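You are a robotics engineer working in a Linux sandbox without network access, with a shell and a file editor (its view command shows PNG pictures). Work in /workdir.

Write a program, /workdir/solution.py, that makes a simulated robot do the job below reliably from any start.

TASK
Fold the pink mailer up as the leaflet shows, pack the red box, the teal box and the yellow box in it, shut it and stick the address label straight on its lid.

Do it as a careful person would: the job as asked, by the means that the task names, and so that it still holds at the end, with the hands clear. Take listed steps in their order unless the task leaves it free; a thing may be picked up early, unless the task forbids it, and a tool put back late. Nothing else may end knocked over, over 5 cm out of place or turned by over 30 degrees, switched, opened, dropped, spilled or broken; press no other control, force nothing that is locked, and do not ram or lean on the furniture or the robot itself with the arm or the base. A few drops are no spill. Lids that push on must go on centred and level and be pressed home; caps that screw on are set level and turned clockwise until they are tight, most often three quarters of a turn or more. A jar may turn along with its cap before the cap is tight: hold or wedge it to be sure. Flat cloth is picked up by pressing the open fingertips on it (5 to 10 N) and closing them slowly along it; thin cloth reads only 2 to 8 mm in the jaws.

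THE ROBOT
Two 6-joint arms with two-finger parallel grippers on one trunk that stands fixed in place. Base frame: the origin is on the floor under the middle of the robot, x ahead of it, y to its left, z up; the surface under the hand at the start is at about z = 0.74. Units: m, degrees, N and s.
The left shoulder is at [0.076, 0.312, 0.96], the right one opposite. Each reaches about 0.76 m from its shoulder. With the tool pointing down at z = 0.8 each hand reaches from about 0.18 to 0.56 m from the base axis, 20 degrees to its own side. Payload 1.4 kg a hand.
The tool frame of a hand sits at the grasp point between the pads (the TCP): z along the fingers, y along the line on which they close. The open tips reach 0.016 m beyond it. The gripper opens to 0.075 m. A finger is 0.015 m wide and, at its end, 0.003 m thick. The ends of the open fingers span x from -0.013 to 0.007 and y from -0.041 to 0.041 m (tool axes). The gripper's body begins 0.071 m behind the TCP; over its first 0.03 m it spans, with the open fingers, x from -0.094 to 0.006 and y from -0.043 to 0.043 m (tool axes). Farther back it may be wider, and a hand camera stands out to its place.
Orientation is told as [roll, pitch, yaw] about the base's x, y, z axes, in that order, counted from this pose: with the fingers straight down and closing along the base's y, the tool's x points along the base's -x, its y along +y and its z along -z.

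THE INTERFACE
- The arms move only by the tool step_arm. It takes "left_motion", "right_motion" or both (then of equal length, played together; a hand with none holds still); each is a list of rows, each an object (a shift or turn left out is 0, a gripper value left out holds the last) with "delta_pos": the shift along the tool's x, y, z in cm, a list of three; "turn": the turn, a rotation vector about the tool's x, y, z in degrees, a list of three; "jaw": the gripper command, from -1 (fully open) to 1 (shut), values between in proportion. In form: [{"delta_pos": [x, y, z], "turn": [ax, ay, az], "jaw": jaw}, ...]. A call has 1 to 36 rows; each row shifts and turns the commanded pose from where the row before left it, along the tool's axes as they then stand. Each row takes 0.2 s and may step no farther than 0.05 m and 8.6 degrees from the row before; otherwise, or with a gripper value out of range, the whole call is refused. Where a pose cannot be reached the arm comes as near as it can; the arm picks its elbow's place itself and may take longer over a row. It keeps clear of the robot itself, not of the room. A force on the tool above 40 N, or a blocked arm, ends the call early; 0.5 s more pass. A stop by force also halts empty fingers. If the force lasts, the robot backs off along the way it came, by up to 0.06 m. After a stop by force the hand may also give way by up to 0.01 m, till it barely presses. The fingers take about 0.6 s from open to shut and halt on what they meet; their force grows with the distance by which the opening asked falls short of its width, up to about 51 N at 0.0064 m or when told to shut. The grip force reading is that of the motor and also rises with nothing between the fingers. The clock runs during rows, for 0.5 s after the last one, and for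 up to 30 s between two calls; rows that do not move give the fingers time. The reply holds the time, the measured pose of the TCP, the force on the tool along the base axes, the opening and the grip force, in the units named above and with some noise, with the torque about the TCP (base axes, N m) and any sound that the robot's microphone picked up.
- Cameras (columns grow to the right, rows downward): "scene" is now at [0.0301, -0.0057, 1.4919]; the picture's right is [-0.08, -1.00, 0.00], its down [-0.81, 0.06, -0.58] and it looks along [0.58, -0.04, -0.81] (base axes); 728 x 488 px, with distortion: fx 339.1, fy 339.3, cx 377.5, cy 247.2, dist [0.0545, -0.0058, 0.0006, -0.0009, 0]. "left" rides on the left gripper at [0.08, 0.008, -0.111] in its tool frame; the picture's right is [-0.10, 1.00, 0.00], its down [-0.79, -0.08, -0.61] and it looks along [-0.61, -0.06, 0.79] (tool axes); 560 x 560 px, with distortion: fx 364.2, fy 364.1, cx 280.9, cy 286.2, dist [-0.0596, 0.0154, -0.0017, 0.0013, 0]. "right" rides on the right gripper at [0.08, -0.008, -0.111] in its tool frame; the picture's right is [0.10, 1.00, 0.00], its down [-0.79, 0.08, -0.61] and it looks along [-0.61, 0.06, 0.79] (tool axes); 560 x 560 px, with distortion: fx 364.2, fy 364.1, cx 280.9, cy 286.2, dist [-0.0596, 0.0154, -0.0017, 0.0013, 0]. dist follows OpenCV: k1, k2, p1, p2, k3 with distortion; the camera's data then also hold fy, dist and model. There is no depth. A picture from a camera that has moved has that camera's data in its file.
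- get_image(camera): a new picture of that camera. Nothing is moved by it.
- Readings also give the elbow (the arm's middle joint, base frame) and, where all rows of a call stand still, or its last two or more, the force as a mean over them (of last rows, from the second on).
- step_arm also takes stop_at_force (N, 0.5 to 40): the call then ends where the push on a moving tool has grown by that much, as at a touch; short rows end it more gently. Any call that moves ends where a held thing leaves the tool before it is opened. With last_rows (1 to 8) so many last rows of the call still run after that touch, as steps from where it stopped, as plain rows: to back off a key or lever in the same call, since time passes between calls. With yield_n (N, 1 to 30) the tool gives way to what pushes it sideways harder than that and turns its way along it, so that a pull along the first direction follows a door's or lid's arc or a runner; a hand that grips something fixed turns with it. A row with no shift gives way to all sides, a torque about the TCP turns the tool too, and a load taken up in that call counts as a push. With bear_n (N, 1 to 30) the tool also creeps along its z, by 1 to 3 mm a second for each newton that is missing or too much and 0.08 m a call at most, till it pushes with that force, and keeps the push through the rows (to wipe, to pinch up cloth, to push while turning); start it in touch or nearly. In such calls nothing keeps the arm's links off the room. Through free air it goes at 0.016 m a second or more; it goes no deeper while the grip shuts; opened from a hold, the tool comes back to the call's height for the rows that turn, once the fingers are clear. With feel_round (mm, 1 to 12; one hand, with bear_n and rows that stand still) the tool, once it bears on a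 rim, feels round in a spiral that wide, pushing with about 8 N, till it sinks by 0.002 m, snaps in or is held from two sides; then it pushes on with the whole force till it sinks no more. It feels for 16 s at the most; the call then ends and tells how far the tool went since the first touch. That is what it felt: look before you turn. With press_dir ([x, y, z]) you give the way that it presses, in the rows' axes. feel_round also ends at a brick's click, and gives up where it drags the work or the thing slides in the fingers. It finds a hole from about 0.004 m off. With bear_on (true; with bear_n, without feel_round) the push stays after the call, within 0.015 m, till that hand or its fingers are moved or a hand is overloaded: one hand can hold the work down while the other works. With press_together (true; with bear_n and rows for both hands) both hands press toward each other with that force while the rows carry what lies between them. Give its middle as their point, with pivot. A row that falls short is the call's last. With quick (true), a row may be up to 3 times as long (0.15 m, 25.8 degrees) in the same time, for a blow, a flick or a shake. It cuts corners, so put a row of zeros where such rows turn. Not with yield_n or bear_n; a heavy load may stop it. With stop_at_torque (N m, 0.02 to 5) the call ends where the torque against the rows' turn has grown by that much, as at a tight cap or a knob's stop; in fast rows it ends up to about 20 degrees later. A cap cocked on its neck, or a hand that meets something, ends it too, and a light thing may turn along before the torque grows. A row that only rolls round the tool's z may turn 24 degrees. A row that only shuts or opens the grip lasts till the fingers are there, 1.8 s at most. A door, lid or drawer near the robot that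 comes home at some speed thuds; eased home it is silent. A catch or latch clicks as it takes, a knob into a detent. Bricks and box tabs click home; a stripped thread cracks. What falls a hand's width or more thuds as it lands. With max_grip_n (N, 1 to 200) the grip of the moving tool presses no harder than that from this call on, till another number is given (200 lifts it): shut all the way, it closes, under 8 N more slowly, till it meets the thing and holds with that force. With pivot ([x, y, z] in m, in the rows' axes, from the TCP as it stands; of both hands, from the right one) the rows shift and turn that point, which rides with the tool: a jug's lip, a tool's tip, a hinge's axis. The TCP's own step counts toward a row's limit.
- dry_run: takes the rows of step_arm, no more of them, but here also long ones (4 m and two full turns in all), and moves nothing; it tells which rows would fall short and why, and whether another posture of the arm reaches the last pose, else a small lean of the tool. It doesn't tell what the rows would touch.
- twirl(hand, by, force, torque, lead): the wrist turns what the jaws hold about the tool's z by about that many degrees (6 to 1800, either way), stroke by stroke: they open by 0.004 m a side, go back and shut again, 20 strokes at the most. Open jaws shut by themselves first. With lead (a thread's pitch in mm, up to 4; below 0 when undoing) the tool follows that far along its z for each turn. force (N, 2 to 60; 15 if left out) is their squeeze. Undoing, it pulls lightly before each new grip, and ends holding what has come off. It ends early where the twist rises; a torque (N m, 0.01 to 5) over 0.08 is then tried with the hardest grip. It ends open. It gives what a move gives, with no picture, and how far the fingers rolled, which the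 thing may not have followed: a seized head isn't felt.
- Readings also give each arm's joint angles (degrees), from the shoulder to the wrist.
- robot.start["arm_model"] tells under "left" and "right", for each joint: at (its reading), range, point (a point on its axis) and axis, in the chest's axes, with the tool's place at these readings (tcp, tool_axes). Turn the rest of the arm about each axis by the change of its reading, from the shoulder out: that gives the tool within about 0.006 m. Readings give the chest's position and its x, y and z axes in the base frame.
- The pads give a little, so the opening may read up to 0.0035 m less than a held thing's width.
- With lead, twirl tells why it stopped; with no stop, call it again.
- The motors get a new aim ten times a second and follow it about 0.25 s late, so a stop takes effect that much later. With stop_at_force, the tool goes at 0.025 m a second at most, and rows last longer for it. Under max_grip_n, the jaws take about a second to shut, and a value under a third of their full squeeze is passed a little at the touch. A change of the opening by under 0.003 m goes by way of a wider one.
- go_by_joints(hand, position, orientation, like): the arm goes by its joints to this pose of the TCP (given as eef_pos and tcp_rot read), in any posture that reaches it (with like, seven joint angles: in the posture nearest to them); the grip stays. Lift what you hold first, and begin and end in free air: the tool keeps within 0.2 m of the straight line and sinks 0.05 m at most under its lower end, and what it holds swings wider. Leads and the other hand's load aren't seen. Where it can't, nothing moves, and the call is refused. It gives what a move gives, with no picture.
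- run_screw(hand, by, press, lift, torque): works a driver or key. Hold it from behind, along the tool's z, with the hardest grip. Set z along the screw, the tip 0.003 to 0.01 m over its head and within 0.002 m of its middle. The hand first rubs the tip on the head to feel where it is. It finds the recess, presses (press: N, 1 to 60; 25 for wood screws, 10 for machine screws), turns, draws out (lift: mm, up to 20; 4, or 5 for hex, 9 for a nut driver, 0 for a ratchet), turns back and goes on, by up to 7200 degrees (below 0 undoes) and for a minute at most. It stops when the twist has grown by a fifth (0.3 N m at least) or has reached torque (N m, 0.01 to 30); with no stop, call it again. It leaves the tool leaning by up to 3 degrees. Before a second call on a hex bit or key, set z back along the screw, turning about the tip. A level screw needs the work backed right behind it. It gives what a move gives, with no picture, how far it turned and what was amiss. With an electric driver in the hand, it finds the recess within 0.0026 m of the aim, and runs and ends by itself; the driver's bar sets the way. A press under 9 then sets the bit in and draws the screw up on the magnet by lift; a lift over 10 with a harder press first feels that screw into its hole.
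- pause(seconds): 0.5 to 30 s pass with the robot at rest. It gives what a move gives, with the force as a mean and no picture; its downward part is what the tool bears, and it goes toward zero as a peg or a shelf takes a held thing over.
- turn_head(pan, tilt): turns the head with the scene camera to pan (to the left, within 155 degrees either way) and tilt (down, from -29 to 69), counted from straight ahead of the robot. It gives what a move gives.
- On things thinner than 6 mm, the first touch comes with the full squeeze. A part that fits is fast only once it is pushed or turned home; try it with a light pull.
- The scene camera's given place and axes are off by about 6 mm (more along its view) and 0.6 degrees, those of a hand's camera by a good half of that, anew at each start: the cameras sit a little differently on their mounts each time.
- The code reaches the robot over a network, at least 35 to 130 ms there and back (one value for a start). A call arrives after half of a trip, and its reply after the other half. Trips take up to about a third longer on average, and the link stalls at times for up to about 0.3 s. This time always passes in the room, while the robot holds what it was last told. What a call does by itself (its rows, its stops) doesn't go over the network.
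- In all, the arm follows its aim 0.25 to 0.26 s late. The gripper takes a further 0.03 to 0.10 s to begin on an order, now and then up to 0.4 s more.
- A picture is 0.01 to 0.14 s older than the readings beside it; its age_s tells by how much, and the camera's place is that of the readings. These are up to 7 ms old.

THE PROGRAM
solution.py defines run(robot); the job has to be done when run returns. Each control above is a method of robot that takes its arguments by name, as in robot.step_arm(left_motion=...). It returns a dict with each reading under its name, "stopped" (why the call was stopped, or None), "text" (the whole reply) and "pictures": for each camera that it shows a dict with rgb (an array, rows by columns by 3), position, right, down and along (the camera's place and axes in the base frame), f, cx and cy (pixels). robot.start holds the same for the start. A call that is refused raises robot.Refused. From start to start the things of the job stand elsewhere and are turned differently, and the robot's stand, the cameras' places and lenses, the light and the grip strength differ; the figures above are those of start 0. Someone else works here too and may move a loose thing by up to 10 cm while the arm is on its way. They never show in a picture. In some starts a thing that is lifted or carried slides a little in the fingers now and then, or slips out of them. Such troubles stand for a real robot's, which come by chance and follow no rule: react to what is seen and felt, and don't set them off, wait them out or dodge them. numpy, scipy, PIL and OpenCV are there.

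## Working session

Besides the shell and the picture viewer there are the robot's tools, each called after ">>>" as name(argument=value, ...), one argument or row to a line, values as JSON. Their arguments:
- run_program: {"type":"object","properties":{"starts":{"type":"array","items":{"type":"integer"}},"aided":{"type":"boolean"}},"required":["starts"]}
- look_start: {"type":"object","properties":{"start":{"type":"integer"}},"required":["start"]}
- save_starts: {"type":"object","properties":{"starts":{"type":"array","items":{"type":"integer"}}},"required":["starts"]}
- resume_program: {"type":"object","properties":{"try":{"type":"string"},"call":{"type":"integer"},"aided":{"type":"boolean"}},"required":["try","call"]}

Start 0 reads:
clock: 0.0
left_eef_pos: [0.2504, 0.477, 0.9546]
left_tcp_rot: [0.5, 0.1, 0.2]
left_wrist_force: [-0.1, 0.6, 0.4]
left_torque: [-0.02, 0.04, 0.0]
left_grip_width: 0.0749
left_grasp_force: 0.0
left_joint angles: [-36.8, 4.9, 0.0, 105.3, 69.7, 90.4, -36.6]
left_elbow: [0.0939, 0.3249, 1.223]
right_eef_pos: [0.3166, -0.1071, 0.9576]
right_tcp_rot: [1.0, -0.4, 0.1]
right_wrist_force: [0.2, 0.0, -1.2]
right_torque: [0.01, 0.03, 0.0]
right_grip_width: 0.0749
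right_grasp_force: 0.0
right_joint angles: [32.4, 18.0, 0.0, 88.6, 72.5, 89.4, 32.3]
right_elbow: [0.1459, -0.2451, 1.2111]
chest position: [0.0001, 0.0001, 0.96]
chest axes: [[1.0, 0.0, 0.0], [0.0, 1.0, 0.0], [0.0, 0.0, 1.0]]
head pan, tilt: [-4.3, 54.2]
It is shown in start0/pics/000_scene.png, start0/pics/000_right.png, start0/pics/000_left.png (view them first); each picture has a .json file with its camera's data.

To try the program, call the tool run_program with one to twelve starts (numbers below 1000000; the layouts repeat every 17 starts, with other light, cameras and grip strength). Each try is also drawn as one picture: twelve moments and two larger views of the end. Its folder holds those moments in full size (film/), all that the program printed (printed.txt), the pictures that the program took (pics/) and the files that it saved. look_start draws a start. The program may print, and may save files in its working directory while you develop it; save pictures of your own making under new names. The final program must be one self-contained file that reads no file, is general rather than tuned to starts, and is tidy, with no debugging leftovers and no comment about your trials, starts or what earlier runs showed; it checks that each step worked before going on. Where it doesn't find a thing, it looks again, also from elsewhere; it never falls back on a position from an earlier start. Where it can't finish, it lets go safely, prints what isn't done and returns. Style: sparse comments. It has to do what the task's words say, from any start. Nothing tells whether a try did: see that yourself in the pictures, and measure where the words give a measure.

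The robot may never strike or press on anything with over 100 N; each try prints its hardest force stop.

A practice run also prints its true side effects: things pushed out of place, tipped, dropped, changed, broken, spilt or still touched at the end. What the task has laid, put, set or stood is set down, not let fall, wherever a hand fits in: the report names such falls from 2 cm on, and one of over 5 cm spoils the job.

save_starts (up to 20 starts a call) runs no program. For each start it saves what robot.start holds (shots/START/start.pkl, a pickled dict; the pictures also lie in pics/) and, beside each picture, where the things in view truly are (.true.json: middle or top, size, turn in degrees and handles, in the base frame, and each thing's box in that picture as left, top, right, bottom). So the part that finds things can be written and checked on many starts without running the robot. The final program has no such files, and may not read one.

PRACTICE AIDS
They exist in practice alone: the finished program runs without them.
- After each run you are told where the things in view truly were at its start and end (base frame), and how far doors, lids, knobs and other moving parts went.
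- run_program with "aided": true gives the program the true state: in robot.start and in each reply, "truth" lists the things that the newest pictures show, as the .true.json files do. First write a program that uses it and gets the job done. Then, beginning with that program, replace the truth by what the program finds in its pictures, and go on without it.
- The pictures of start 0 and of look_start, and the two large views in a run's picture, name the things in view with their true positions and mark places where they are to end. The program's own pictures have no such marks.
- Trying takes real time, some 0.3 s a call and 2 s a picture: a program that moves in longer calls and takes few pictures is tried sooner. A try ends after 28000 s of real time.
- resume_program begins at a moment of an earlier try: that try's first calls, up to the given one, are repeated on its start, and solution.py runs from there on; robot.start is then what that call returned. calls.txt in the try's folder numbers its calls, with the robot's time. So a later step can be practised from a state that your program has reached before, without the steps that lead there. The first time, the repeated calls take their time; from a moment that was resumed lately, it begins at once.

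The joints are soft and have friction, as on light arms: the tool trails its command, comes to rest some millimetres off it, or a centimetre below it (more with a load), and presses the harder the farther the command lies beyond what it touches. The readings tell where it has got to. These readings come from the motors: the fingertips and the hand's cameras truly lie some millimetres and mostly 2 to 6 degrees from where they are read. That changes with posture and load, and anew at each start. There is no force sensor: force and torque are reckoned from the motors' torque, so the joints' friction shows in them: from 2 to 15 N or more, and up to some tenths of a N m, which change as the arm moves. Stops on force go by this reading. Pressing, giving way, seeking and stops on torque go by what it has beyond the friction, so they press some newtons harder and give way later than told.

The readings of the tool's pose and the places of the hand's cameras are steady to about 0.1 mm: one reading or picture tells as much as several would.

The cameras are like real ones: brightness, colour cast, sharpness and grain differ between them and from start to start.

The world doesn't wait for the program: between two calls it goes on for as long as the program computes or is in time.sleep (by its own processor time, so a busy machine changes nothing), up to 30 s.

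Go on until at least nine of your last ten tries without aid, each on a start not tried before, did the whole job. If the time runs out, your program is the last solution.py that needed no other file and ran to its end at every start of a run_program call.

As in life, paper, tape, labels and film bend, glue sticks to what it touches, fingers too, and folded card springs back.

```bash
cd /workdir; ls -laR . | head -50; cat start0/pics/*.json; nproc; free -g; python3 -c "import sys, cv2, scipy, numpy; print(sys.version, cv2.__version__, scipy.__version__, numpy.__version__)"
```

```text
.:
total 16
drwxr-xr-x  4 agent agent 4096 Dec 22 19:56 .
drwxr-xr-x 22 root  root  4096 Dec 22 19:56 ..
drwxr-xr-x  2 agent agent 4096 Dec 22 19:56 pics
drwxr-xr-x  3 agent agent 4096 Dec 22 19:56 start0

./pics:
total 8
drwxr-xr-x 2 agent agent 4096 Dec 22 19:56 .
drwxr-xr-x 4 agent agent 4096 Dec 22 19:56 ..

./start0:
total 12
drwxr-xr-x 3 agent agent 4096 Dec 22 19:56 .
drwxr-xr-x 4 agent agent 4096 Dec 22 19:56 ..
drwxr-xr-x 2 agent agent 4096 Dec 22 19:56 pics

./start0/pics:
total 1320
drwxr-xr-x 2 agent agent   4096 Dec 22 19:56 .
drwxr-xr-x 3 agent agent   4096 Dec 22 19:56 ..
-rw-r--r-- 1 agent agent    278 Jan  1  1970 000_left.json
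-rw-r--r-- 1 agent agent 455256 Jan  1  1970 000_left.png
-rw-r--r-- 1 agent agent    278 Jan  1  1970 000_right.json
-rw-r--r-- 1 agent agent 440110 Jan  1  1970 000_right.png
-rw-r--r-- 1 agent agent    277 Jan  1  1970 000_scene.json
-rw-r--r-- 1 agent agent 430054 Jan  1  1970 000_scene.png
{"position": [0.1709, 0.4821, 1.0656], "right": [0.0942, 0.9956, 0.0076], "down": [0.7882, -0.0793, 0.6103], "along": [0.6082, -0.0515, -0.7921], "f": 364.2, "cx": 280.9, "cy": 286.2, "fy": 364.1, "dist": [-0.0596, 0.0154, -0.0017, 0.0013, 0], "model": "radial", "age_s": 0.045}{"position": [0.2347, -0.1175, 1.0683], "right": [-0.0992, 0.9949, 0.0158], "down": [0.7825, 0.0681, 0.6189], "along": [0.6147, 0.0738, -0.7853], "f": 364.2, "cx": 280.9, "cy": 286.2, "fy": 364.1, "dist": [-0.0596, 0.0154, -0.0017, 0.0013, 0], "model": "radial", "age_s": 0.027}{"position": [0.0301, -0.0057, 1.4919], "right": [-0.0752, -0.9972, 0.0], "down": [-0.8089, 0.061, -0.5847], "along": [0.5831, -0.044, -0.8112], "f": 339.1, "cx": 377.5, "cy": 247.2, "fy": 339.3, "dist": [0.0545, -0.0058, 0.0006, -0.0009, 0], "model": "radial", "age_s": 0.042}2
               total        used        free      shared  buff/cache   available
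Mem:               3           0           3           0           0           3
Swap:              0           0           0
3.13.15 (main, Aug  5 2026, 12:25:43) [GCC 15.3.0] 4.12.0 1.16.1 2.3.5
```

View /workdir/start0/pics/000_scene.png

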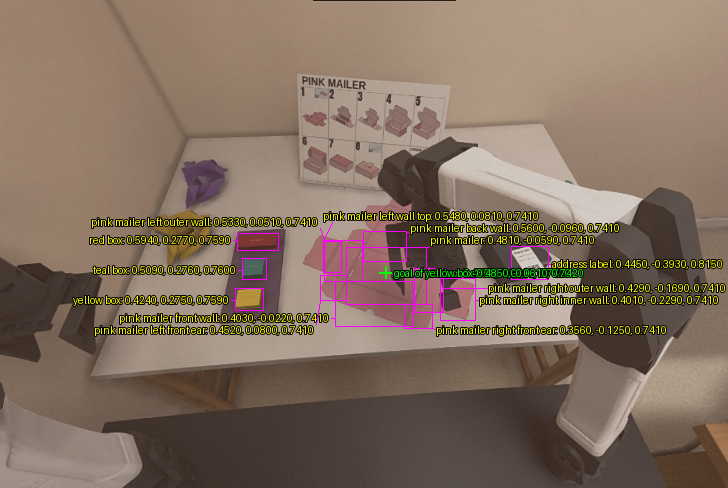

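View /workdir/start0/pics/000_right.png

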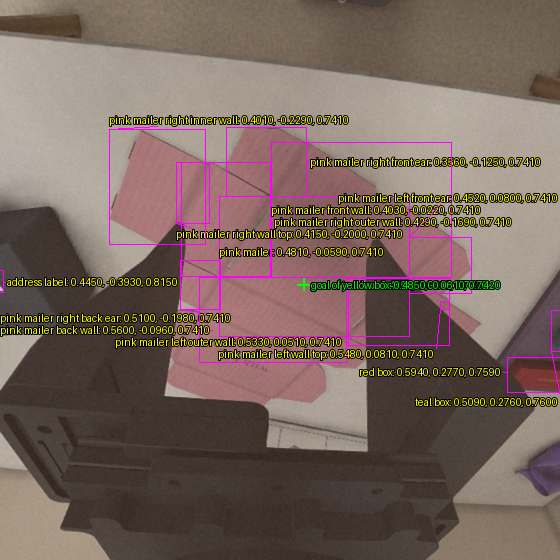

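View /workdir/start0/pics/000_left.png

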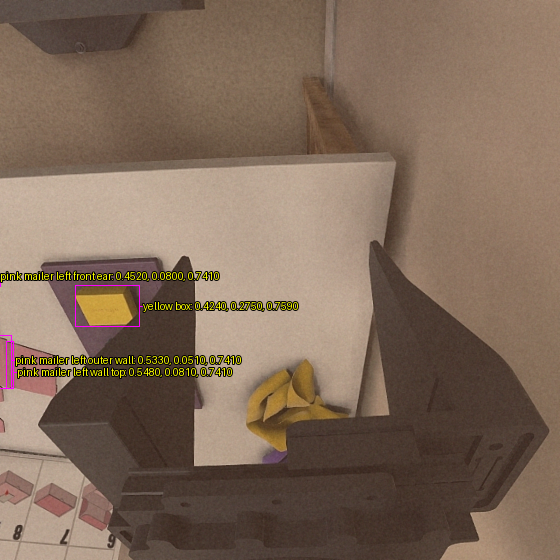

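>>> save_starts(
  starts=[0,1,2,3,4,5,6,7,8,9,10,11,12,13,14,15,16],
)

```text
shots/0: start.pkl, pics/000_scene.true.json, pics/000_right.true.json, pics/000_left.true.json
shots/1: start.pkl, pics/000_scene.true.json, pics/000_right.true.json, pics/000_left.true.json
shots/2: start.pkl, pics/000_scene.true.json, pics/000_right.true.json, pics/000_left.true.json
shots/3: start.pkl, pics/000_scene.true.json, pics/000_right.true.json, pics/000_left.true.json
shots/4: start.pkl, pics/000_scene.true.json, pics/000_right.true.json, pics/000_left.true.json
shots/5: start.pkl, pics/000_scene.true.json, pics/000_right.true.json, pics/000_left.true.json
shots/6: start.pkl, pics/000_scene.true.json, pics/000_right.true.json, pics/000_left.true.json
shots/7: start.pkl, pics/000_scene.true.json, pics/000_right.true.json, pics/000_left.true.json
shots/8: start.pkl, pics/000_scene.true.json, pics/000_right.true.json, pics/000_left.true.json
shots/9: start.pkl, pics/000_scene.true.json, pics/000_right.true.json, pics/000_left.true.json
shots/10: start.pkl, pics/000_scene.true.json, pics/000_right.true.json, pics/000_left.true.json
shots/11: start.pkl, pics/000_scene.true.json, pics/000_right.true.json, pics/000_left.true.json
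shots/12: start.pkl, pics/000_scene.true.json, pics/000_right.true.json, pics/000_left.true.json
shots/13: start.pkl, pics/000_scene.true.json, pics/000_right.true.json, pics/000_left.true.json
shots/14: start.pkl, pics/000_scene.true.json, pics/000_right.true.json, pics/000_left.true.json
shots/15: start.pkl, pics/000_scene.true.json, pics/000_right.true.json, pics/000_left.true.json
shots/16: start.pkl, pics/000_scene.true.json, pics/000_right.true.json, pics/000_left.true.json
```

>>> look_start(
  start=1,
)

```text
clock: 0.0
left_eef_pos: [0.305, 0.1417, 0.9816]
left_tcp_rot: [0.1, -0.7, -0.1]
left_wrist_force: [0.2, 0.0, 0.5]
left_torque: [0.02, 0.0, 0.05]
left_grip_width: 0.0749
left_grasp_force: 0.1
left_joint angles: [28.9, 12.0, 0.0, 90.8, 76.6, 90.5, 28.8]
left_elbow: [0.1262, 0.2641, 1.2179]
right_eef_pos: [0.353, -0.1767, 0.9574]
right_tcp_rot: [0.8, -0.3, 0.2]
right_wrist_force: [-0.4, -0.2, -0.8]
right_torque: [-0.01, 0.0, -0.03]
right_grip_width: 0.0749
right_grasp_force: 0.1
right_joint angles: [19.9, 18.7, 0.0, 87.9, 72.9, 89.4, 19.7]
right_elbow: [0.158, -0.264, 1.21]
chest position: [0.0002, 0.0001, 0.9601]
chest axes: [[1.0, -0.0002, 0.0], [0.0002, 1.0, 0.0], [0.0, 0.0, 1.0]]
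head pan, tilt: [-14.1, 63.2]
pictures: runs/002_start1/pics/000_scene.png, runs/002_start1/pics/000_right.png, runs/002_start1/pics/000_left.png
```

```bash
cd /workdir; ls shots/0 shots/0/pics; cat shots/0/pics/000_scene.true.json; echo; python3 -c "
import pickle
s=pickle.load(open('shots/0/start.pkl','rb'))
for k,v in s.items():
    if k=='pictures':
        for c,p in v.items(): print(c,{a:(b.shape if a=='rgb' else b) for a,b in p.items()})
    else: print(k,repr(v))
"
```

```text
shots/0:
pics
start.pkl

shots/0/pics:
000_left.json
000_left.png
000_left.true.json
000_right.json
000_right.png
000_right.true.json
000_scene.json
000_scene.png
000_scene.true.json
{"time_s": 0.0, "things": [{"name": "pink mailer", "centre": [0.481, -0.059, 0.741], "size": [0.181, 0.112, 0.002], "yaw": -115.0, "tilt": 0, "foot_top_z": [0.74, 0.742], "box": [346, 247, 426, 304]}, {"name": "red box", "centre": [0.594, 0.277, 0.759], "size": [0.1, 0.04, 0.018], "yaw": -89.0, "tilt": 0, "foot_top_z": [0.75, 0.768], "box": [237, 233, 278, 250]}, {"name": "pink mailer inside", "top": [0.485, -0.061, 0.742], "size": [0.142, 0.086], "yaw": -115.0}, {"name": "teal box", "centre": [0.509, 0.276, 0.76], "size": [0.05, 0.05, 0.02], "yaw": -89.0, "tilt": 0, "foot_top_z": [0.75, 0.77], "box": [242, 258, 266, 279]}, {"name": "yellow box", "centre": [0.424, 0.275, 0.759], "size": [0.055, 0.045, 0.018], "yaw": -89.0, "tilt": 0, "foot_top_z": [0.75, 0.768], "box": [235, 288, 263, 310]}, {"name": "address label", "centre": [0.445, -0.393, 0.815], "size": [0.05, 0.08, 0.0], "yaw": -78.0, "tilt": 0, "foot_top_z": [0.815, 0.816], "box": [511, 246, 548, 279]}, {"name": "pink mailer right front ear", "centre": [0.356, -0.125, 0.741], "handles": [[0.351, -0.144, 0.741]], "moves": "turns", "axis": [-0.9, 0.43,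 0.0], "pivot": [0.364, -0.102, 0.741], "now": -0.0, "shut_open": [90.0, 0.0], "box": [404, 304, 432, 328]}, {"name": "pink mailer front wall", "centre": [0.403, -0.022, 0.741], "moves": "turns", "axis": [0.43, 0.9, 0.0], "pivot": [0.431, -0.035, 0.741], "now": 0.0, "shut_open": [90.0, 0.0], "box": [335, 281, 412, 326]}, {"name": "pink mailer right outer wall", "centre": [0.429, -0.169, 0.741], "moves": "turns", "axis": [-0.9, 0.43, 0.0], "pivot": [0.442, -0.141, 0.741], "now": -0.0, "shut_open": [90.0, 0.0], "box": [414, 268, 443, 312]}, {"name": "pink mailer right wall top", "centre": [0.415, -0.2, 0.741], "moves": "turns", "axis": [-0.9, 0.43, 0.0], "pivot": [0.416, -0.197, 0.741], "now": 0.0, "shut_open": [90.0, 0.0]}, {"name": "pink mailer right inner wall", "centre": [0.401, -0.229, 0.741], "handles": [[0.391, -0.25, 0.741]], "moves": "turns", "axis": [-0.9, 0.43, 0.0], "pivot": [0.414, -0.202, 0.741], "now": 0.0, "shut_open": [90.0, 0.0], "box": [440, 278, 475, 320]}, {"name": "pink mailer right back ear", "centre": [0.51, -0.198, 0.741], "handles": [[0.498, -0.214, 0.741]], "moves": "turns", "axis": [-0.9, 0.43, 0.0], "pivot": [0.522, -0.176, 0.741], "now": 0.0, "shut_open": [90.0, 0.0]}, {"name": "pink mailer left front ear", "centre": [0.452, 0.08, 0.741], "handles": [[0.464, 0.095, 0.741]], "moves": "turns", "axis": [0.9, -0.43, 0.0], "pivot": [0.44, 0.058, 0.741], "now": -0.0, "shut_open": [90.0, 0.0], "box": [320, 275, 346, 300]}, {"name": "pink mailer back wall", "centre": [0.56, -0.096, 0.741], "moves": "turns", "axis": [-0.43, -0.9, 0.0], "pivot": [0.532, -0.083, 0.741], "now": -0.0, "shut_open": [90.0, 0.0], "box": [363, 231, 406, 261]}, {"name": "pink mailer left outer wall", "centre": [0.533, 0.051, 0.741], "moves": "turns", "axis": [0.9, -0.43, 0.0],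 "pivot": [0.52, 0.023, 0.741], "now": -0.0, "shut_open": [90.0, 0.0], "box": [324, 240, 362, 281]}, {"name": "pink mailer left wall top", "centre": [0.548, 0.081, 0.741], "moves": "turns", "axis": [0.9, -0.43, 0.0], "pivot": [0.547, 0.079, 0.741], "now": 0.0, "shut_open": [90.0, 0.0], "box": [323, 241, 341, 272]}]}
stopped None
text 'clock: 0.0\nleft_eef_pos: [0.2504, 0.477, 0.9546]\nleft_tcp_rot: [0.5, 0.1, 0.2]\nleft_wrist_force: [-0.1, 0.6, 0.4]\nleft_torque: [-0.02, 0.04, 0.0]\nleft_grip_width: 0.0749\nleft_grasp_force: 0.0\nleft_joint angles: [-36.8, 4.9, 0.0, 105.3, 69.7, 90.4, -36.6]\nleft_elbow: [0.0939, 0.3249, 1.223]\nright_eef_pos: [0.3166, -0.1071, 0.9576]\nright_tcp_rot: [1.0, -0.4, 0.1]\nright_wrist_force: [0.2, 0.0, -1.2]\nright_torque: [0.01, 0.03, 0.0]\nright_grip_width: 0.0749\nright_grasp_force: 0.0\nright_joint angles: [32.4, 18.0, 0.0, 88.6, 72.5, 89.4, 32.3]\nright_elbow: [0.1459, -0.2451, 1.2111]\nchest position: [0.0001, 0.0001, 0.96]\nchest axes: [[1.0, 0.0, 0.0], [0.0, 1.0, 0.0], [0.0, 0.0, 1.0]]\nhead pan, tilt: [-4.3, 54.2]'
clock 0.0
left_eef_pos [0.2504, 0.477, 0.9546]
left_tcp_rot [0.5, 0.1, 0.2]
left_wrist_force [-0.1, 0.6, 0.4]
left_torque [-0.02, 0.04, 0.0]
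left_grip_width 0.0749
left_grasp_force 0.0
left_joint angles [-36.8, 4.9, 0.0, 105.3, 69.7, 90.4, -36.6]
left_elbow [0.0939, 0.3249, 1.223]
right_eef_pos [0.3166, -0.1071, 0.9576]
right_tcp_rot [1.0, -0.4, 0.1]
right_wrist_force [0.2, 0.0, -1.2]
right_torque [0.01, 0.03, 0.0]
right_grip_width 0.0749
right_grasp_force 0.0
right_joint angles [32.4, 18.0, 0.0, 88.6, 72.5, 89.4, 32.3]
right_elbow [0.1459, -0.2451, 1.2111]
chest position [0.0001, 0.0001, 0.96]
chest axes [[1.0, 0.0, 0.0], [0.0, 1.0, 0.0], [0.0, 0.0, 1.0]]
head pan, tilt [-4.3, 54.2]
scene {'position': array([ 0.0301, -0.0057,  1.4919]), 'right': array([-0.0752, -0.9972,  0.    ]), 'down': array([-0.8089,  0.061 , -0.5847]), 'along': array([ 0.5831, -0.044 , -0.8112]), 'f': 339.1, 'cx': 377.5, 'cy': 247.2, 'fy': 339.3, 'dist': array([ 0.0545, -0.0058,  0.0006, -0.0009,  0.    ]), 'model': 'radial', 'age_s': 0.042, 'rgb': (488, 728, 3)}
right {'position': array([ 0.2347, -0.1175,  1.0683]), 'right': array([-0.0992,  0.9949,  0.0158]), 'down': array([0.7825, 0.0681, 0.6189]), 'along': array([ 0.6147,  0.0738, -0.7853]), 'f': 364.2, 'cx': 280.9, 'cy': 286.2, 'fy': 364.1, 'dist': array([-0.0596,  0.0154, -0.0017,  0.0013,  0.    ]), 'model': 'radial', 'age_s': 0.027, 'rgb': (560, 560, 3)}
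left {'position': array([0.1709, 0.4821, 1.0656]), 'right': array([0.0942, 0.9956, 0.0076]), 'down': array([ 0.7882, -0.0793,  0.6103]), 'along': array([ 0.6082, -0.0515, -0.7921]), 'f': 364.2, 'cx': 280.9, 'cy': 286.2, 'fy': 364.1, 'dist': array([-0.0596,  0.0154, -0.0017,  0.0013,  0.    ]), 'model': 'radial', 'age_s': 0.045, 'rgb': (560, 560, 3)}
arm_model {'left': {'at': [-36.82, 4.9, 0.0, 105.26, 69.67, 90.44, -36.62], 'range': [[-148.0, 173.0], [-88.0, 118.0], [0.0, 0.0], [2.0, 175.0], [-88.0, 88.0], [2.0, 178.0], [-118.0, 118.0]], 'point': [[0.06, 0.3, -0.0409], [0.076, 0.312, 0.0], [0.076, 0.312, 0.0], [0.0941, 0.3255, 0.263], [0.2947, 0.4757, 0.2349], [0.3265, 0.4996, 0.161], [0.2948, 0.4762, 0.1256]], 'axis': [[0.0, 0.0, -1.0], [-0.5994, 0.8005, 0.0], [0.0, 0.0, 0.0], [-0.5994, 0.8005, 0.0], [-0.5994, 0.8005, 0.0], [0.8005, 0.5994, 0.0029], [0.0023, -0.0079, 1.0]], 'slides': [False, False, False, False, False, False, False], 'tcp': [0.2505, 0.477, -0.0053], 'tool_axes': [[-1.0, -0.0036, 0.0022], [-0.0036, 1.0, 0.0079], [-0.0023, 0.0079, -1.0]]}, 'right': {'at': [32.43, 18.04, 0.0, 88.64, 72.49, 89.38, 32.33], 'range': [[-148.0, 173.0], [-88.0, 118.0], [0.0, 0.0], [2.0, 175.0], [-88.0, 88.0], [2.0, 178.0], [-118.0, 118.0]], 'point': [[0.06, -0.3, -0.0409], [0.0769, -0.2893, 0.0], [0.0769, -0.2893, 0.0], [0.1459, -0.2454, 0.251], [0.3585, -0.1103, 0.2382], [0.3928, -0.0886, 0.1648], [0.3597, -0.1092, 0.1289]], 'axis': [[0.0, 0.0, 1.0], [-0.5362, 0.8441, 0.0], [0.0, 0.0, 0.0], [-0.5362, 0.8441, 0.0], [-0.5362, 0.8441, 0.0], [-0.844, -0.5362, -0.0145], [0.0064, 0.017, -0.9998]], 'slides': [False, False, False, False, False, False, False], 'tcp': [0.3165, -0.107, -0.0024], 'tool_axes': [[-1.0, -0.0017, -0.0064], [-0.0018, 0.9999, 0.017], [0.0064, 0.017, -0.9998]]}}
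```

```bash
cd /workdir; mkdir -p tmp; python3 -c "
import cv2, numpy as np
ims=[cv2.imread(f'shots/{i}/pics/000_scene.png') for i in range(17)]
for k in range(0,17,6):
    g=ims[k:k+6]
    while len(g)<6: g.append(np.zeros_like(ims[0]))
    cv2.imwrite(f'tmp/m{k}.png',np.vstack([np.hstack(g[0:2]),np.hstack(g[2:4]),np.hstack(g[4:6])]))
"
```

```text
(no output)
```

View /workdir/tmp/m0.png

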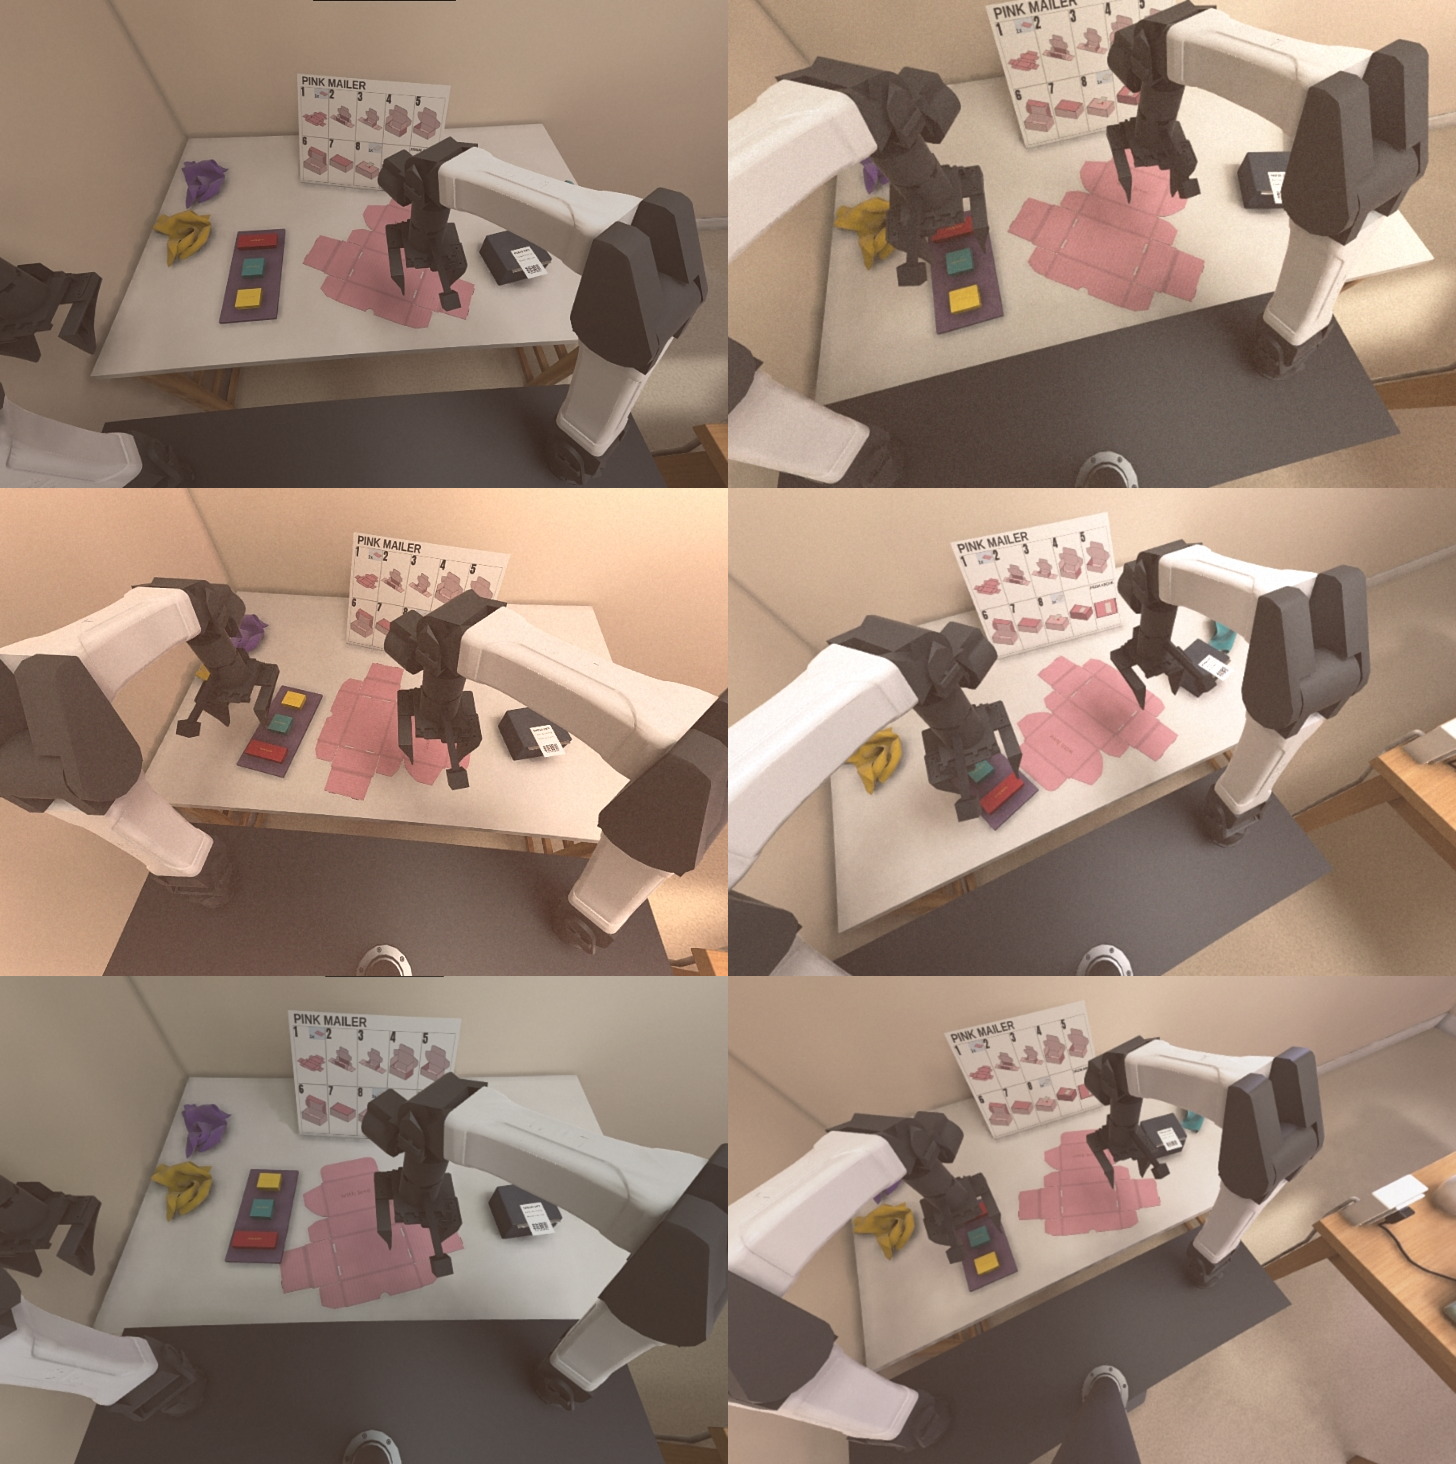

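View /workdir/tmp/m6.png

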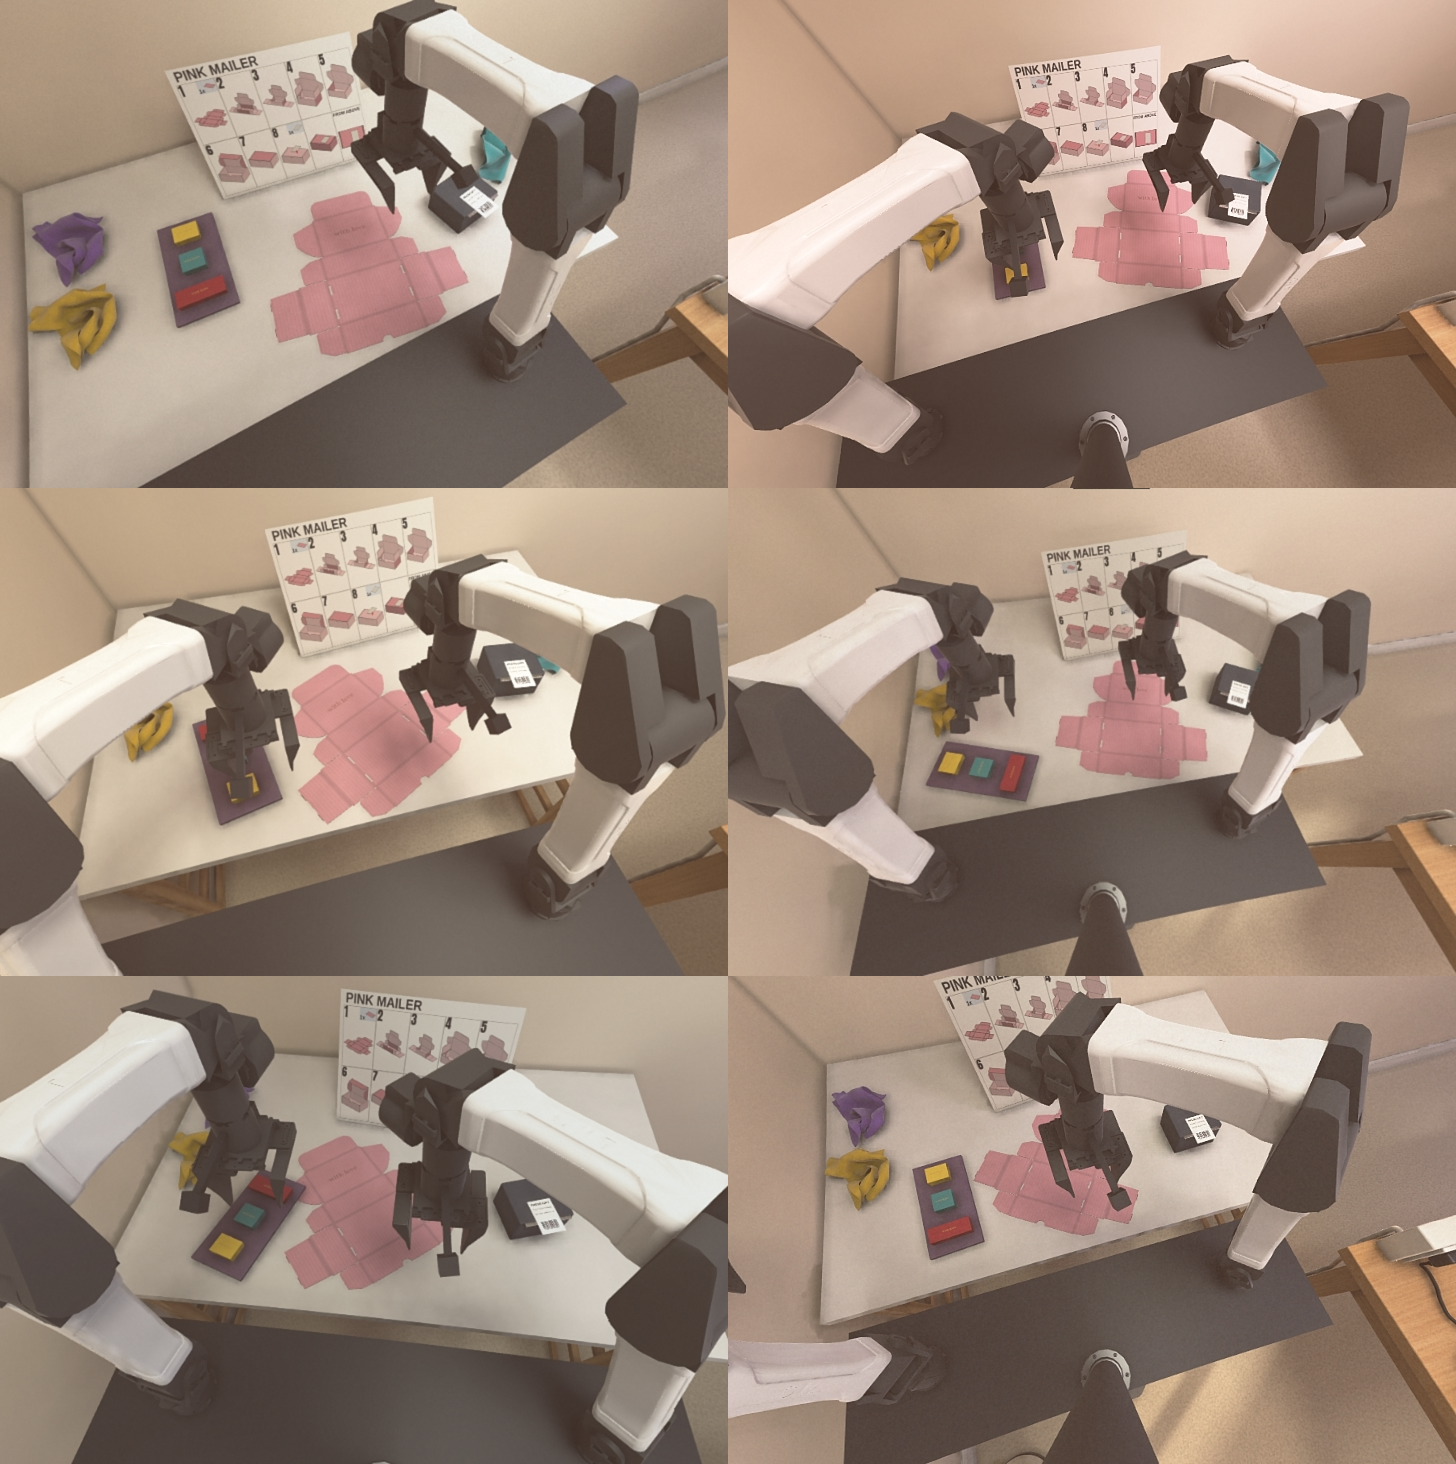

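View /workdir/tmp/m12.png

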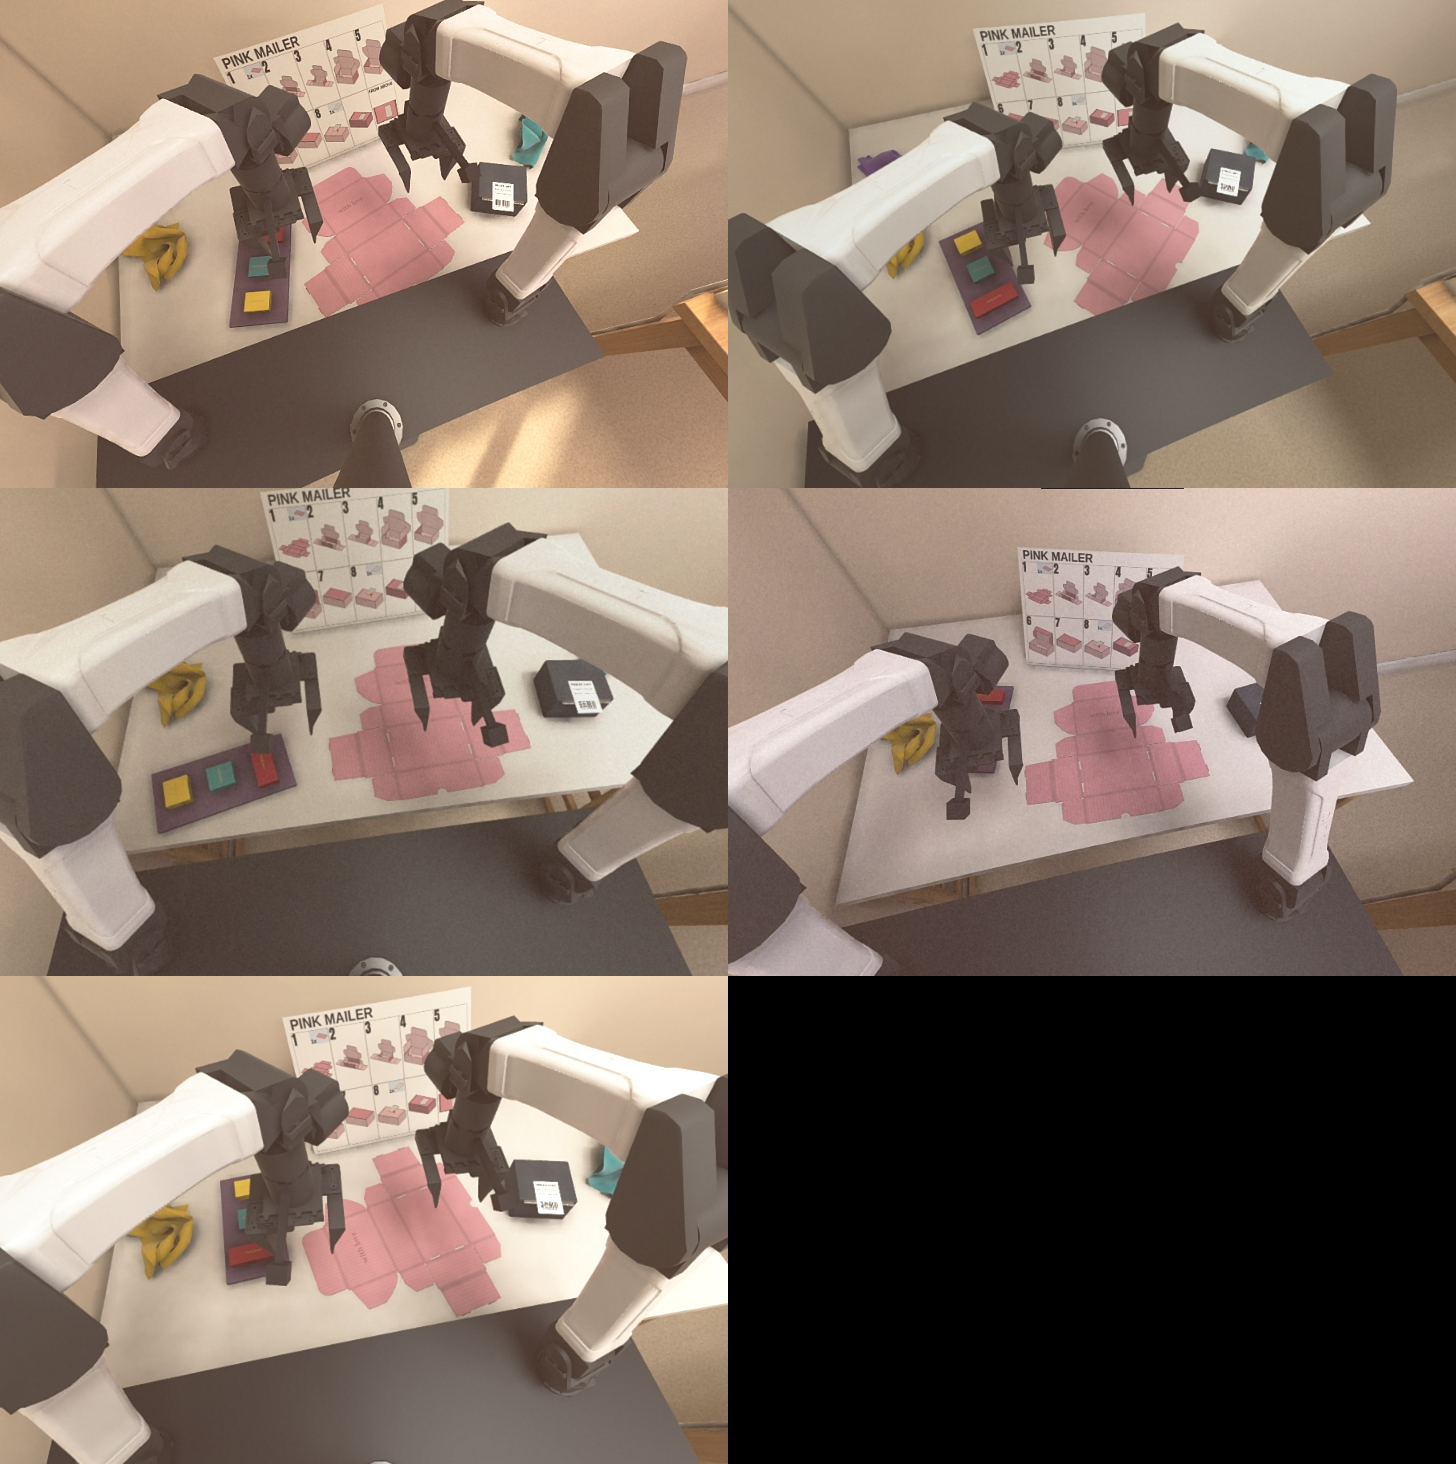

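```bash
cd /workdir; python3 -c "
import json,pickle
names=set()
for i in range(17):
    T={}
    for c in ['scene','left','right']:
        for t in json.load(open(f'shots/{i}/pics/000_{c}.true.json'))['things']:
            T[t['name']]=t; names.add(t['name'])
    s=pickle.load(open(f'shots/{i}/start.pkl','rb'))
    print(i, end=' ')
    for n in ['pink mailer','red box','teal box','yellow box','address label']:
        t=T.get(n)
        print(n[:3], (t['centre'],t['yaw']) if t else None, end=' ')
    print(T['pink mailer']['size'], [T[n]['size'] for n in ['red box','teal box','yellow box'] if n in T], s['pictures']['scene']['f'], s['pictures']['left']['f'])
print(sorted(names))
"
python3 -c "
import json
T={}
for c in ['scene','left','right']:
    for t in json.load(open(f'/workdir/shots/6/pics/000_{c}.true.json'))['things']:
        T[t['name']]=t
for t in T.values(): print(t)
"
```

```text
0 pin ([0.481, -0.059, 0.741], -115.0) red ([0.594, 0.277, 0.759], -89.0) tea ([0.509, 0.276, 0.76], -89.0) yel ([0.424, 0.275, 0.759], -89.0) add ([0.445, -0.393, 0.815], -78.0) [0.181, 0.112, 0.002] [[0.1, 0.04, 0.018], [0.05, 0.05, 0.02], [0.055, 0.045, 0.018]] 339.1 364.2
1 pin ([0.379, -0.101, 0.741], -126.0) red ([0.489, 0.211, 0.759], -87.0) tea ([0.404, 0.207, 0.76], -87.0) yel ([0.319, 0.203, 0.759], -87.0) add ([0.387, -0.503, 0.815], -103.0) [0.181, 0.112, 0.002] [[0.1, 0.04, 0.018], [0.05, 0.05, 0.02], [0.055, 0.045, 0.018]] 364.7 364.2
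2 pin ([0.495, 0.086, 0.741], 170.0) red ([0.375, 0.336, 0.759], 79.0) tea ([0.458, 0.32, 0.76], 79.0) yel ([0.541, 0.303, 0.759], 79.0) add ([0.432, -0.351, 0.815], -75.0) [0.181, 0.112, 0.002] [[0.1, 0.04, 0.018], [0.05, 0.05, 0.02], [0.055, 0.045, 0.018]] 314.1 364.2
3 pin ([0.494, -0.256, 0.741], 24.0) red ([0.354, 0.074, 0.759], 111.0) tea ([0.433, 0.105, 0.76], 111.0) yel ([0.512, 0.136, 0.759], 111.0) add ([0.422, -0.557, 0.815], -69.0) [0.181, 0.112, 0.002] [[0.1, 0.04, 0.018], [0.05, 0.05, 0.02], [0.055, 0.045, 0.018]] 316.1 364.2
4 pin ([0.356, -0.003, 0.741], -76.0) red ([0.379, 0.272, 0.76], 87.0) tea ([0.463, 0.267, 0.761], 87.0) yel ([0.548, 0.262, 0.76], 87.0) add ([0.398, -0.38, 0.815], -82.0) [0.181, 0.112, 0.002] [[0.1, 0.04, 0.018], [0.05, 0.05, 0.02], [0.055, 0.045, 0.018]] 335.4 364.2
5 pin ([0.427, -0.176, 0.741], -110.0) red ([0.524, 0.158, 0.759], -91.0) tea ([0.439, 0.16, 0.76], -91.0) yel ([0.354, 0.161, 0.759], -91.0) add ([0.467, -0.48, 0.815], -98.0) [0.181, 0.112, 0.002] [[0.1, 0.04, 0.018], [0.05, 0.05, 0.02], [0.055, 0.045, 0.018]] 270.9 364.2
6 pin ([0.328, -0.182, 0.741], -99.0) red ([0.485, 0.149, 0.759], 88.0) tea ([0.57, 0.146, 0.76], 88.0) yel ([0.655, 0.144, 0.759], 88.0) add ([0.383, -0.497, 0.815], -77.0) [0.181, 0.112, 0.002] [[0.1, 0.04, 0.018], [0.05, 0.05, 0.02], [0.055, 0.045, 0.018]] 360.9 364.2
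7 pin ([0.344, -0.25, 0.741], -111.0) red ([0.529, 0.121, 0.759], -91.0) tea ([0.444, 0.123, 0.76], -91.0) yel ([0.359, 0.125, 0.759], -91.0) add ([0.365, -0.507, 0.815], -122.0) [0.181, 0.112, 0.002] [[0.1, 0.04, 0.018], [0.05, 0.05, 0.02], [0.055, 0.045, 0.018]] 285.4 364.2
8 pin ([0.443, -0.156, 0.741], -62.0) red ([0.575, 0.201, 0.759], -78.0) tea ([0.492, 0.183, 0.76], -78.0) yel ([0.408, 0.166, 0.759], -78.0) add ([0.518, -0.495, 0.815], -97.0) [0.181, 0.112, 0.002] [[0.1, 0.04, 0.018], [0.05, 0.05, 0.02], [0.055, 0.045, 0.018]] 374.6 364.2
9 pin ([0.345, -0.153, 0.741], -106.0) red ([0.289, 0.187, 0.759], 160.0) tea ([0.318, 0.267, 0.76], 160.0) yel ([0.347, 0.347, 0.759], 160.0) add ([0.392, -0.471, 0.815], -122.0) [0.181, 0.112, 0.002] [[0.1, 0.04, 0.018], [0.05, 0.05, 0.02], [0.055, 0.045, 0.018]] 274.9 364.2
10 pin ([0.449, 0.056, 0.741], -52.0) red ([0.506, 0.323, 0.761], -109.0) tea ([0.425, 0.351, 0.761], -109.0) yel ([0.345, 0.378, 0.76], -109.0) add ([0.462, -0.295, 0.815], -72.0) [0.181, 0.112, 0.002] [[0.1, 0.04, 0.018], [0.05, 0.05, 0.02], [0.055, 0.045, 0.018]] 369.2 364.2
11 pin ([0.423, 0.003, 0.741], -123.0) red ([0.363, 0.278, 0.759], 95.0) tea ([0.447, 0.285, 0.76], 95.0) yel ([0.532, 0.292, 0.759], 95.0) add ([0.436, -0.399, 0.815], -88.0) [0.181, 0.112, 0.002] [[0.1, 0.04, 0.018], [0.05, 0.05, 0.02], [0.055, 0.045, 0.018]] 302.9 364.2
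12 pin ([0.298, -0.154, 0.741], -75.0) red ([0.44, 0.131, 0.759], -105.0) tea ([0.358, 0.154, 0.76], -105.0) yel ([0.276, 0.177, 0.759], -105.0) add ([0.309, -0.462, 0.815], -119.0) [0.181, 0.112, 0.002] [[0.1, 0.04, 0.018], [0.05, 0.05, 0.02], [0.055, 0.045, 0.018]] 308.2 364.2
13 pin ([0.332, -0.24, 0.741], -53.0) red ([0.301, 0.133, 0.759], 100.0) tea ([0.385, 0.148, 0.76], 100.0) yel ([0.468, 0.164, 0.759], 100.0) add ([0.384, -0.503, 0.815], -126.0) [0.181, 0.112, 0.002] [[0.1, 0.04, 0.018], [0.05, 0.05, 0.02], [0.055, 0.045, 0.018]] 325.0 364.2
14 pin ([0.376, -0.178, 0.741], -88.0) red ([0.366, 0.179, 0.759], -167.0) tea ([0.347, 0.261, 0.76], -167.0) yel ([0.327, 0.344, 0.759], -167.0) add ([0.404, -0.51, 0.815], -96.0) [0.181, 0.112, 0.002] [[0.1, 0.04, 0.018], [0.05, 0.05, 0.02], [0.055, 0.045, 0.018]] 371.0 364.2
15 pin ([0.394, -0.113, 0.741], -92.0) red ([0.677, 0.189, 0.759], -104.0) tea ([0.595, 0.209, 0.76], -104.0) yel ([0.512, 0.229, 0.759], -104.0) add None [0.181, 0.112, 0.002] [[0.1, 0.04, 0.018], [0.05, 0.05, 0.02], [0.055, 0.045, 0.018]] 339.1 364.2
16 pin ([0.419, -0.205, 0.741], 12.0) red ([0.402, 0.182, 0.759], 94.0) tea ([0.487, 0.187, 0.76], 94.0) yel ([0.572, 0.193, 0.759], 94.0) add ([0.387, -0.444, 0.815], -104.0) [0.181, 0.112, 0.002] [[0.1, 0.04, 0.018], [0.05, 0.05, 0.02], [0.055, 0.045, 0.018]] 373.4 364.2
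['address label', 'pink mailer', 'pink mailer back wall', 'pink mailer front wall', 'pink mailer inside', 'pink mailer left back ear', 'pink mailer left front ear', 'pink mailer left inner wall', 'pink mailer left lid wing', 'pink mailer left outer wall', 'pink mailer left wall top', 'pink mailer lid', 'pink mailer right back ear', 'pink mailer right front ear', 'pink mailer right inner wall', 'pink mailer right lid wing', 'pink mailer right outer wall', 'pink mailer right wall top', 'pink mailer tuck flap', 'purple gift board', 'red box', 'teal box', 'yellow box', 'yellow polishing cloth']
{'name': 'pink mailer', 'centre': [0.328, -0.182, 0.741], 'size': [0.181, 0.112, 0.002], 'yaw': -99.0, 'tilt': 0, 'foot_top_z': [0.74, 0.742], 'box': [258, 17, 473, 195]}
{'name': 'red box', 'centre': [0.485, 0.149, 0.759], 'size': [0.1, 0.04, 0.018], 'yaw': 88.0, 'tilt': 0, 'foot_top_z': [0.75, 0.768], 'box': [522, 269, 575, 307]}
{'name': 'pink mailer inside', 'top': [0.332, -0.182, 0.742], 'size': [0.142, 0.086], 'yaw': -99.0}
{'name': 'teal box', 'centre': [0.57, 0.146, 0.76], 'size': [0.05, 0.05, 0.02], 'yaw': 88.0, 'tilt': 0, 'foot_top_z': [0.75, 0.77], 'box': [502, 316, 556, 353]}
{'name': 'yellow box', 'centre': [0.655, 0.144, 0.759], 'size': [0.055, 0.045, 0.018], 'yaw': 88.0, 'tilt': 0, 'foot_top_z': [0.75, 0.768], 'box': [495, 357, 522, 376]}
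{'name': 'address label', 'centre': [0.383, -0.497, 0.815], 'size': [0.05, 0.08, 0.0], 'yaw': -77.0, 'tilt': 0, 'foot_top_z': [0.815, 0.816], 'box': [-11, 93, 48, 197]}
{'name': 'pink mailer right outer wall', 'centre': [0.309, -0.302, 0.741], 'moves': 'turns', 'axis': [-0.99, 0.16, 0.0], 'pivot': [0.314, -0.271, 0.741], 'now': -0.0, 'shut_open': [90.0, 0.0], 'box': [197, -8, 294, 144]}
{'name': 'pink mailer right back ear', 'centre': [0.395, -0.307, 0.741], 'handles': [[0.388, -0.325, 0.741]], 'moves': 'turns', 'axis': [-0.99, 0.16, 0.0], 'pivot': [0.401, -0.283, 0.741], 'now': 0.0, 'shut_open': [90.0, 0.0], 'box': [201, 131, 259, 197]}
{'name': 'pink mailer right wall top', 'centre': [0.304, -0.335, 0.741], 'moves': 'turns', 'axis': [-0.99, 0.16, 0.0], 'pivot': [0.304, -0.333, 0.741], 'now': 0.0, 'shut_open': [90.0, 0.0], 'box': [193, -8, 223, 122]}
{'name': 'pink mailer back wall', 'centre': [0.414, -0.195, 0.741], 'moves': 'turns', 'axis': [-0.16, -0.99, 0.0], 'pivot': [0.383, -0.19, 0.741], 'now': -0.0, 'shut_open': [90.0, 0.0], 'box': [244, 144, 411, 240]}
{'name': 'pink mailer right inner wall', 'centre': [0.299, -0.368, 0.741], 'handles': [[0.295, -0.39, 0.741]], 'moves': 'turns', 'axis': [-0.99, 0.16, 0.0], 'pivot': [0.303, -0.337, 0.741], 'now': 0.0, 'shut_open': [90.0, 0.0], 'box': [129, -8, 217, 122]}
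{'name': 'pink mailer right front ear', 'centre': [0.226, -0.28, 0.741], 'handles': [[0.227, -0.3, 0.741]], 'moves': 'turns', 'axis': [-0.99, 0.16, 0.0], 'pivot': [0.228, -0.256, 0.741], 'now': -0.0, 'shut_open': [90.0, 0.0], 'box': [243, -8, 305, 16]}
{'name': 'pink mailer front wall', 'centre': [0.242, -0.168, 0.741], 'moves': 'turns', 'axis': [0.16, 0.99, 0.0], 'pivot': [0.273, -0.173, 0.741], 'now': 0.0, 'shut_open': [90.0, 0.0], 'box': [296, -8, 513, 91]}
{'name': 'pink mailer right lid wing', 'centre': [0.483, -0.313, 0.741], 'handles': [[0.491, -0.338, 0.741]], 'moves': 'turns', 'axis': [-0.99, 0.16, 0.0], 'pivot': [0.485, -0.29, 0.741], 'now': 0.0, 'shut_open': [90.0, 0.0], 'box': [192, 200, 248, 273]}
{'name': 'pink mailer lid', 'centre': [0.499, -0.209, 0.741], 'moves': 'turns', 'axis': [-0.16, -0.99, 0.0], 'pivot': [0.444, -0.2, 0.741], 'now': -0.0, 'shut_open': [90.0, 0.0], 'box': [227, 200, 381, 304]}
{'name': 'yellow polishing cloth', 'centre': [0.54, 0.377, 0.757], 'corners': [[0.617, 0.332, 0.741], [0.603, 0.462, 0.741], [0.442, 0.399, 0.741], [0.514, 0.317, 0.753]], 'top_z': 0.797, 'own_corners': [[0.442, 0.399, 0.741], [0.482, 0.38, 0.742], [0.617, 0.332, 0.741], [0.603, 0.462, 0.741]], 'lies_open': 0.27}
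```

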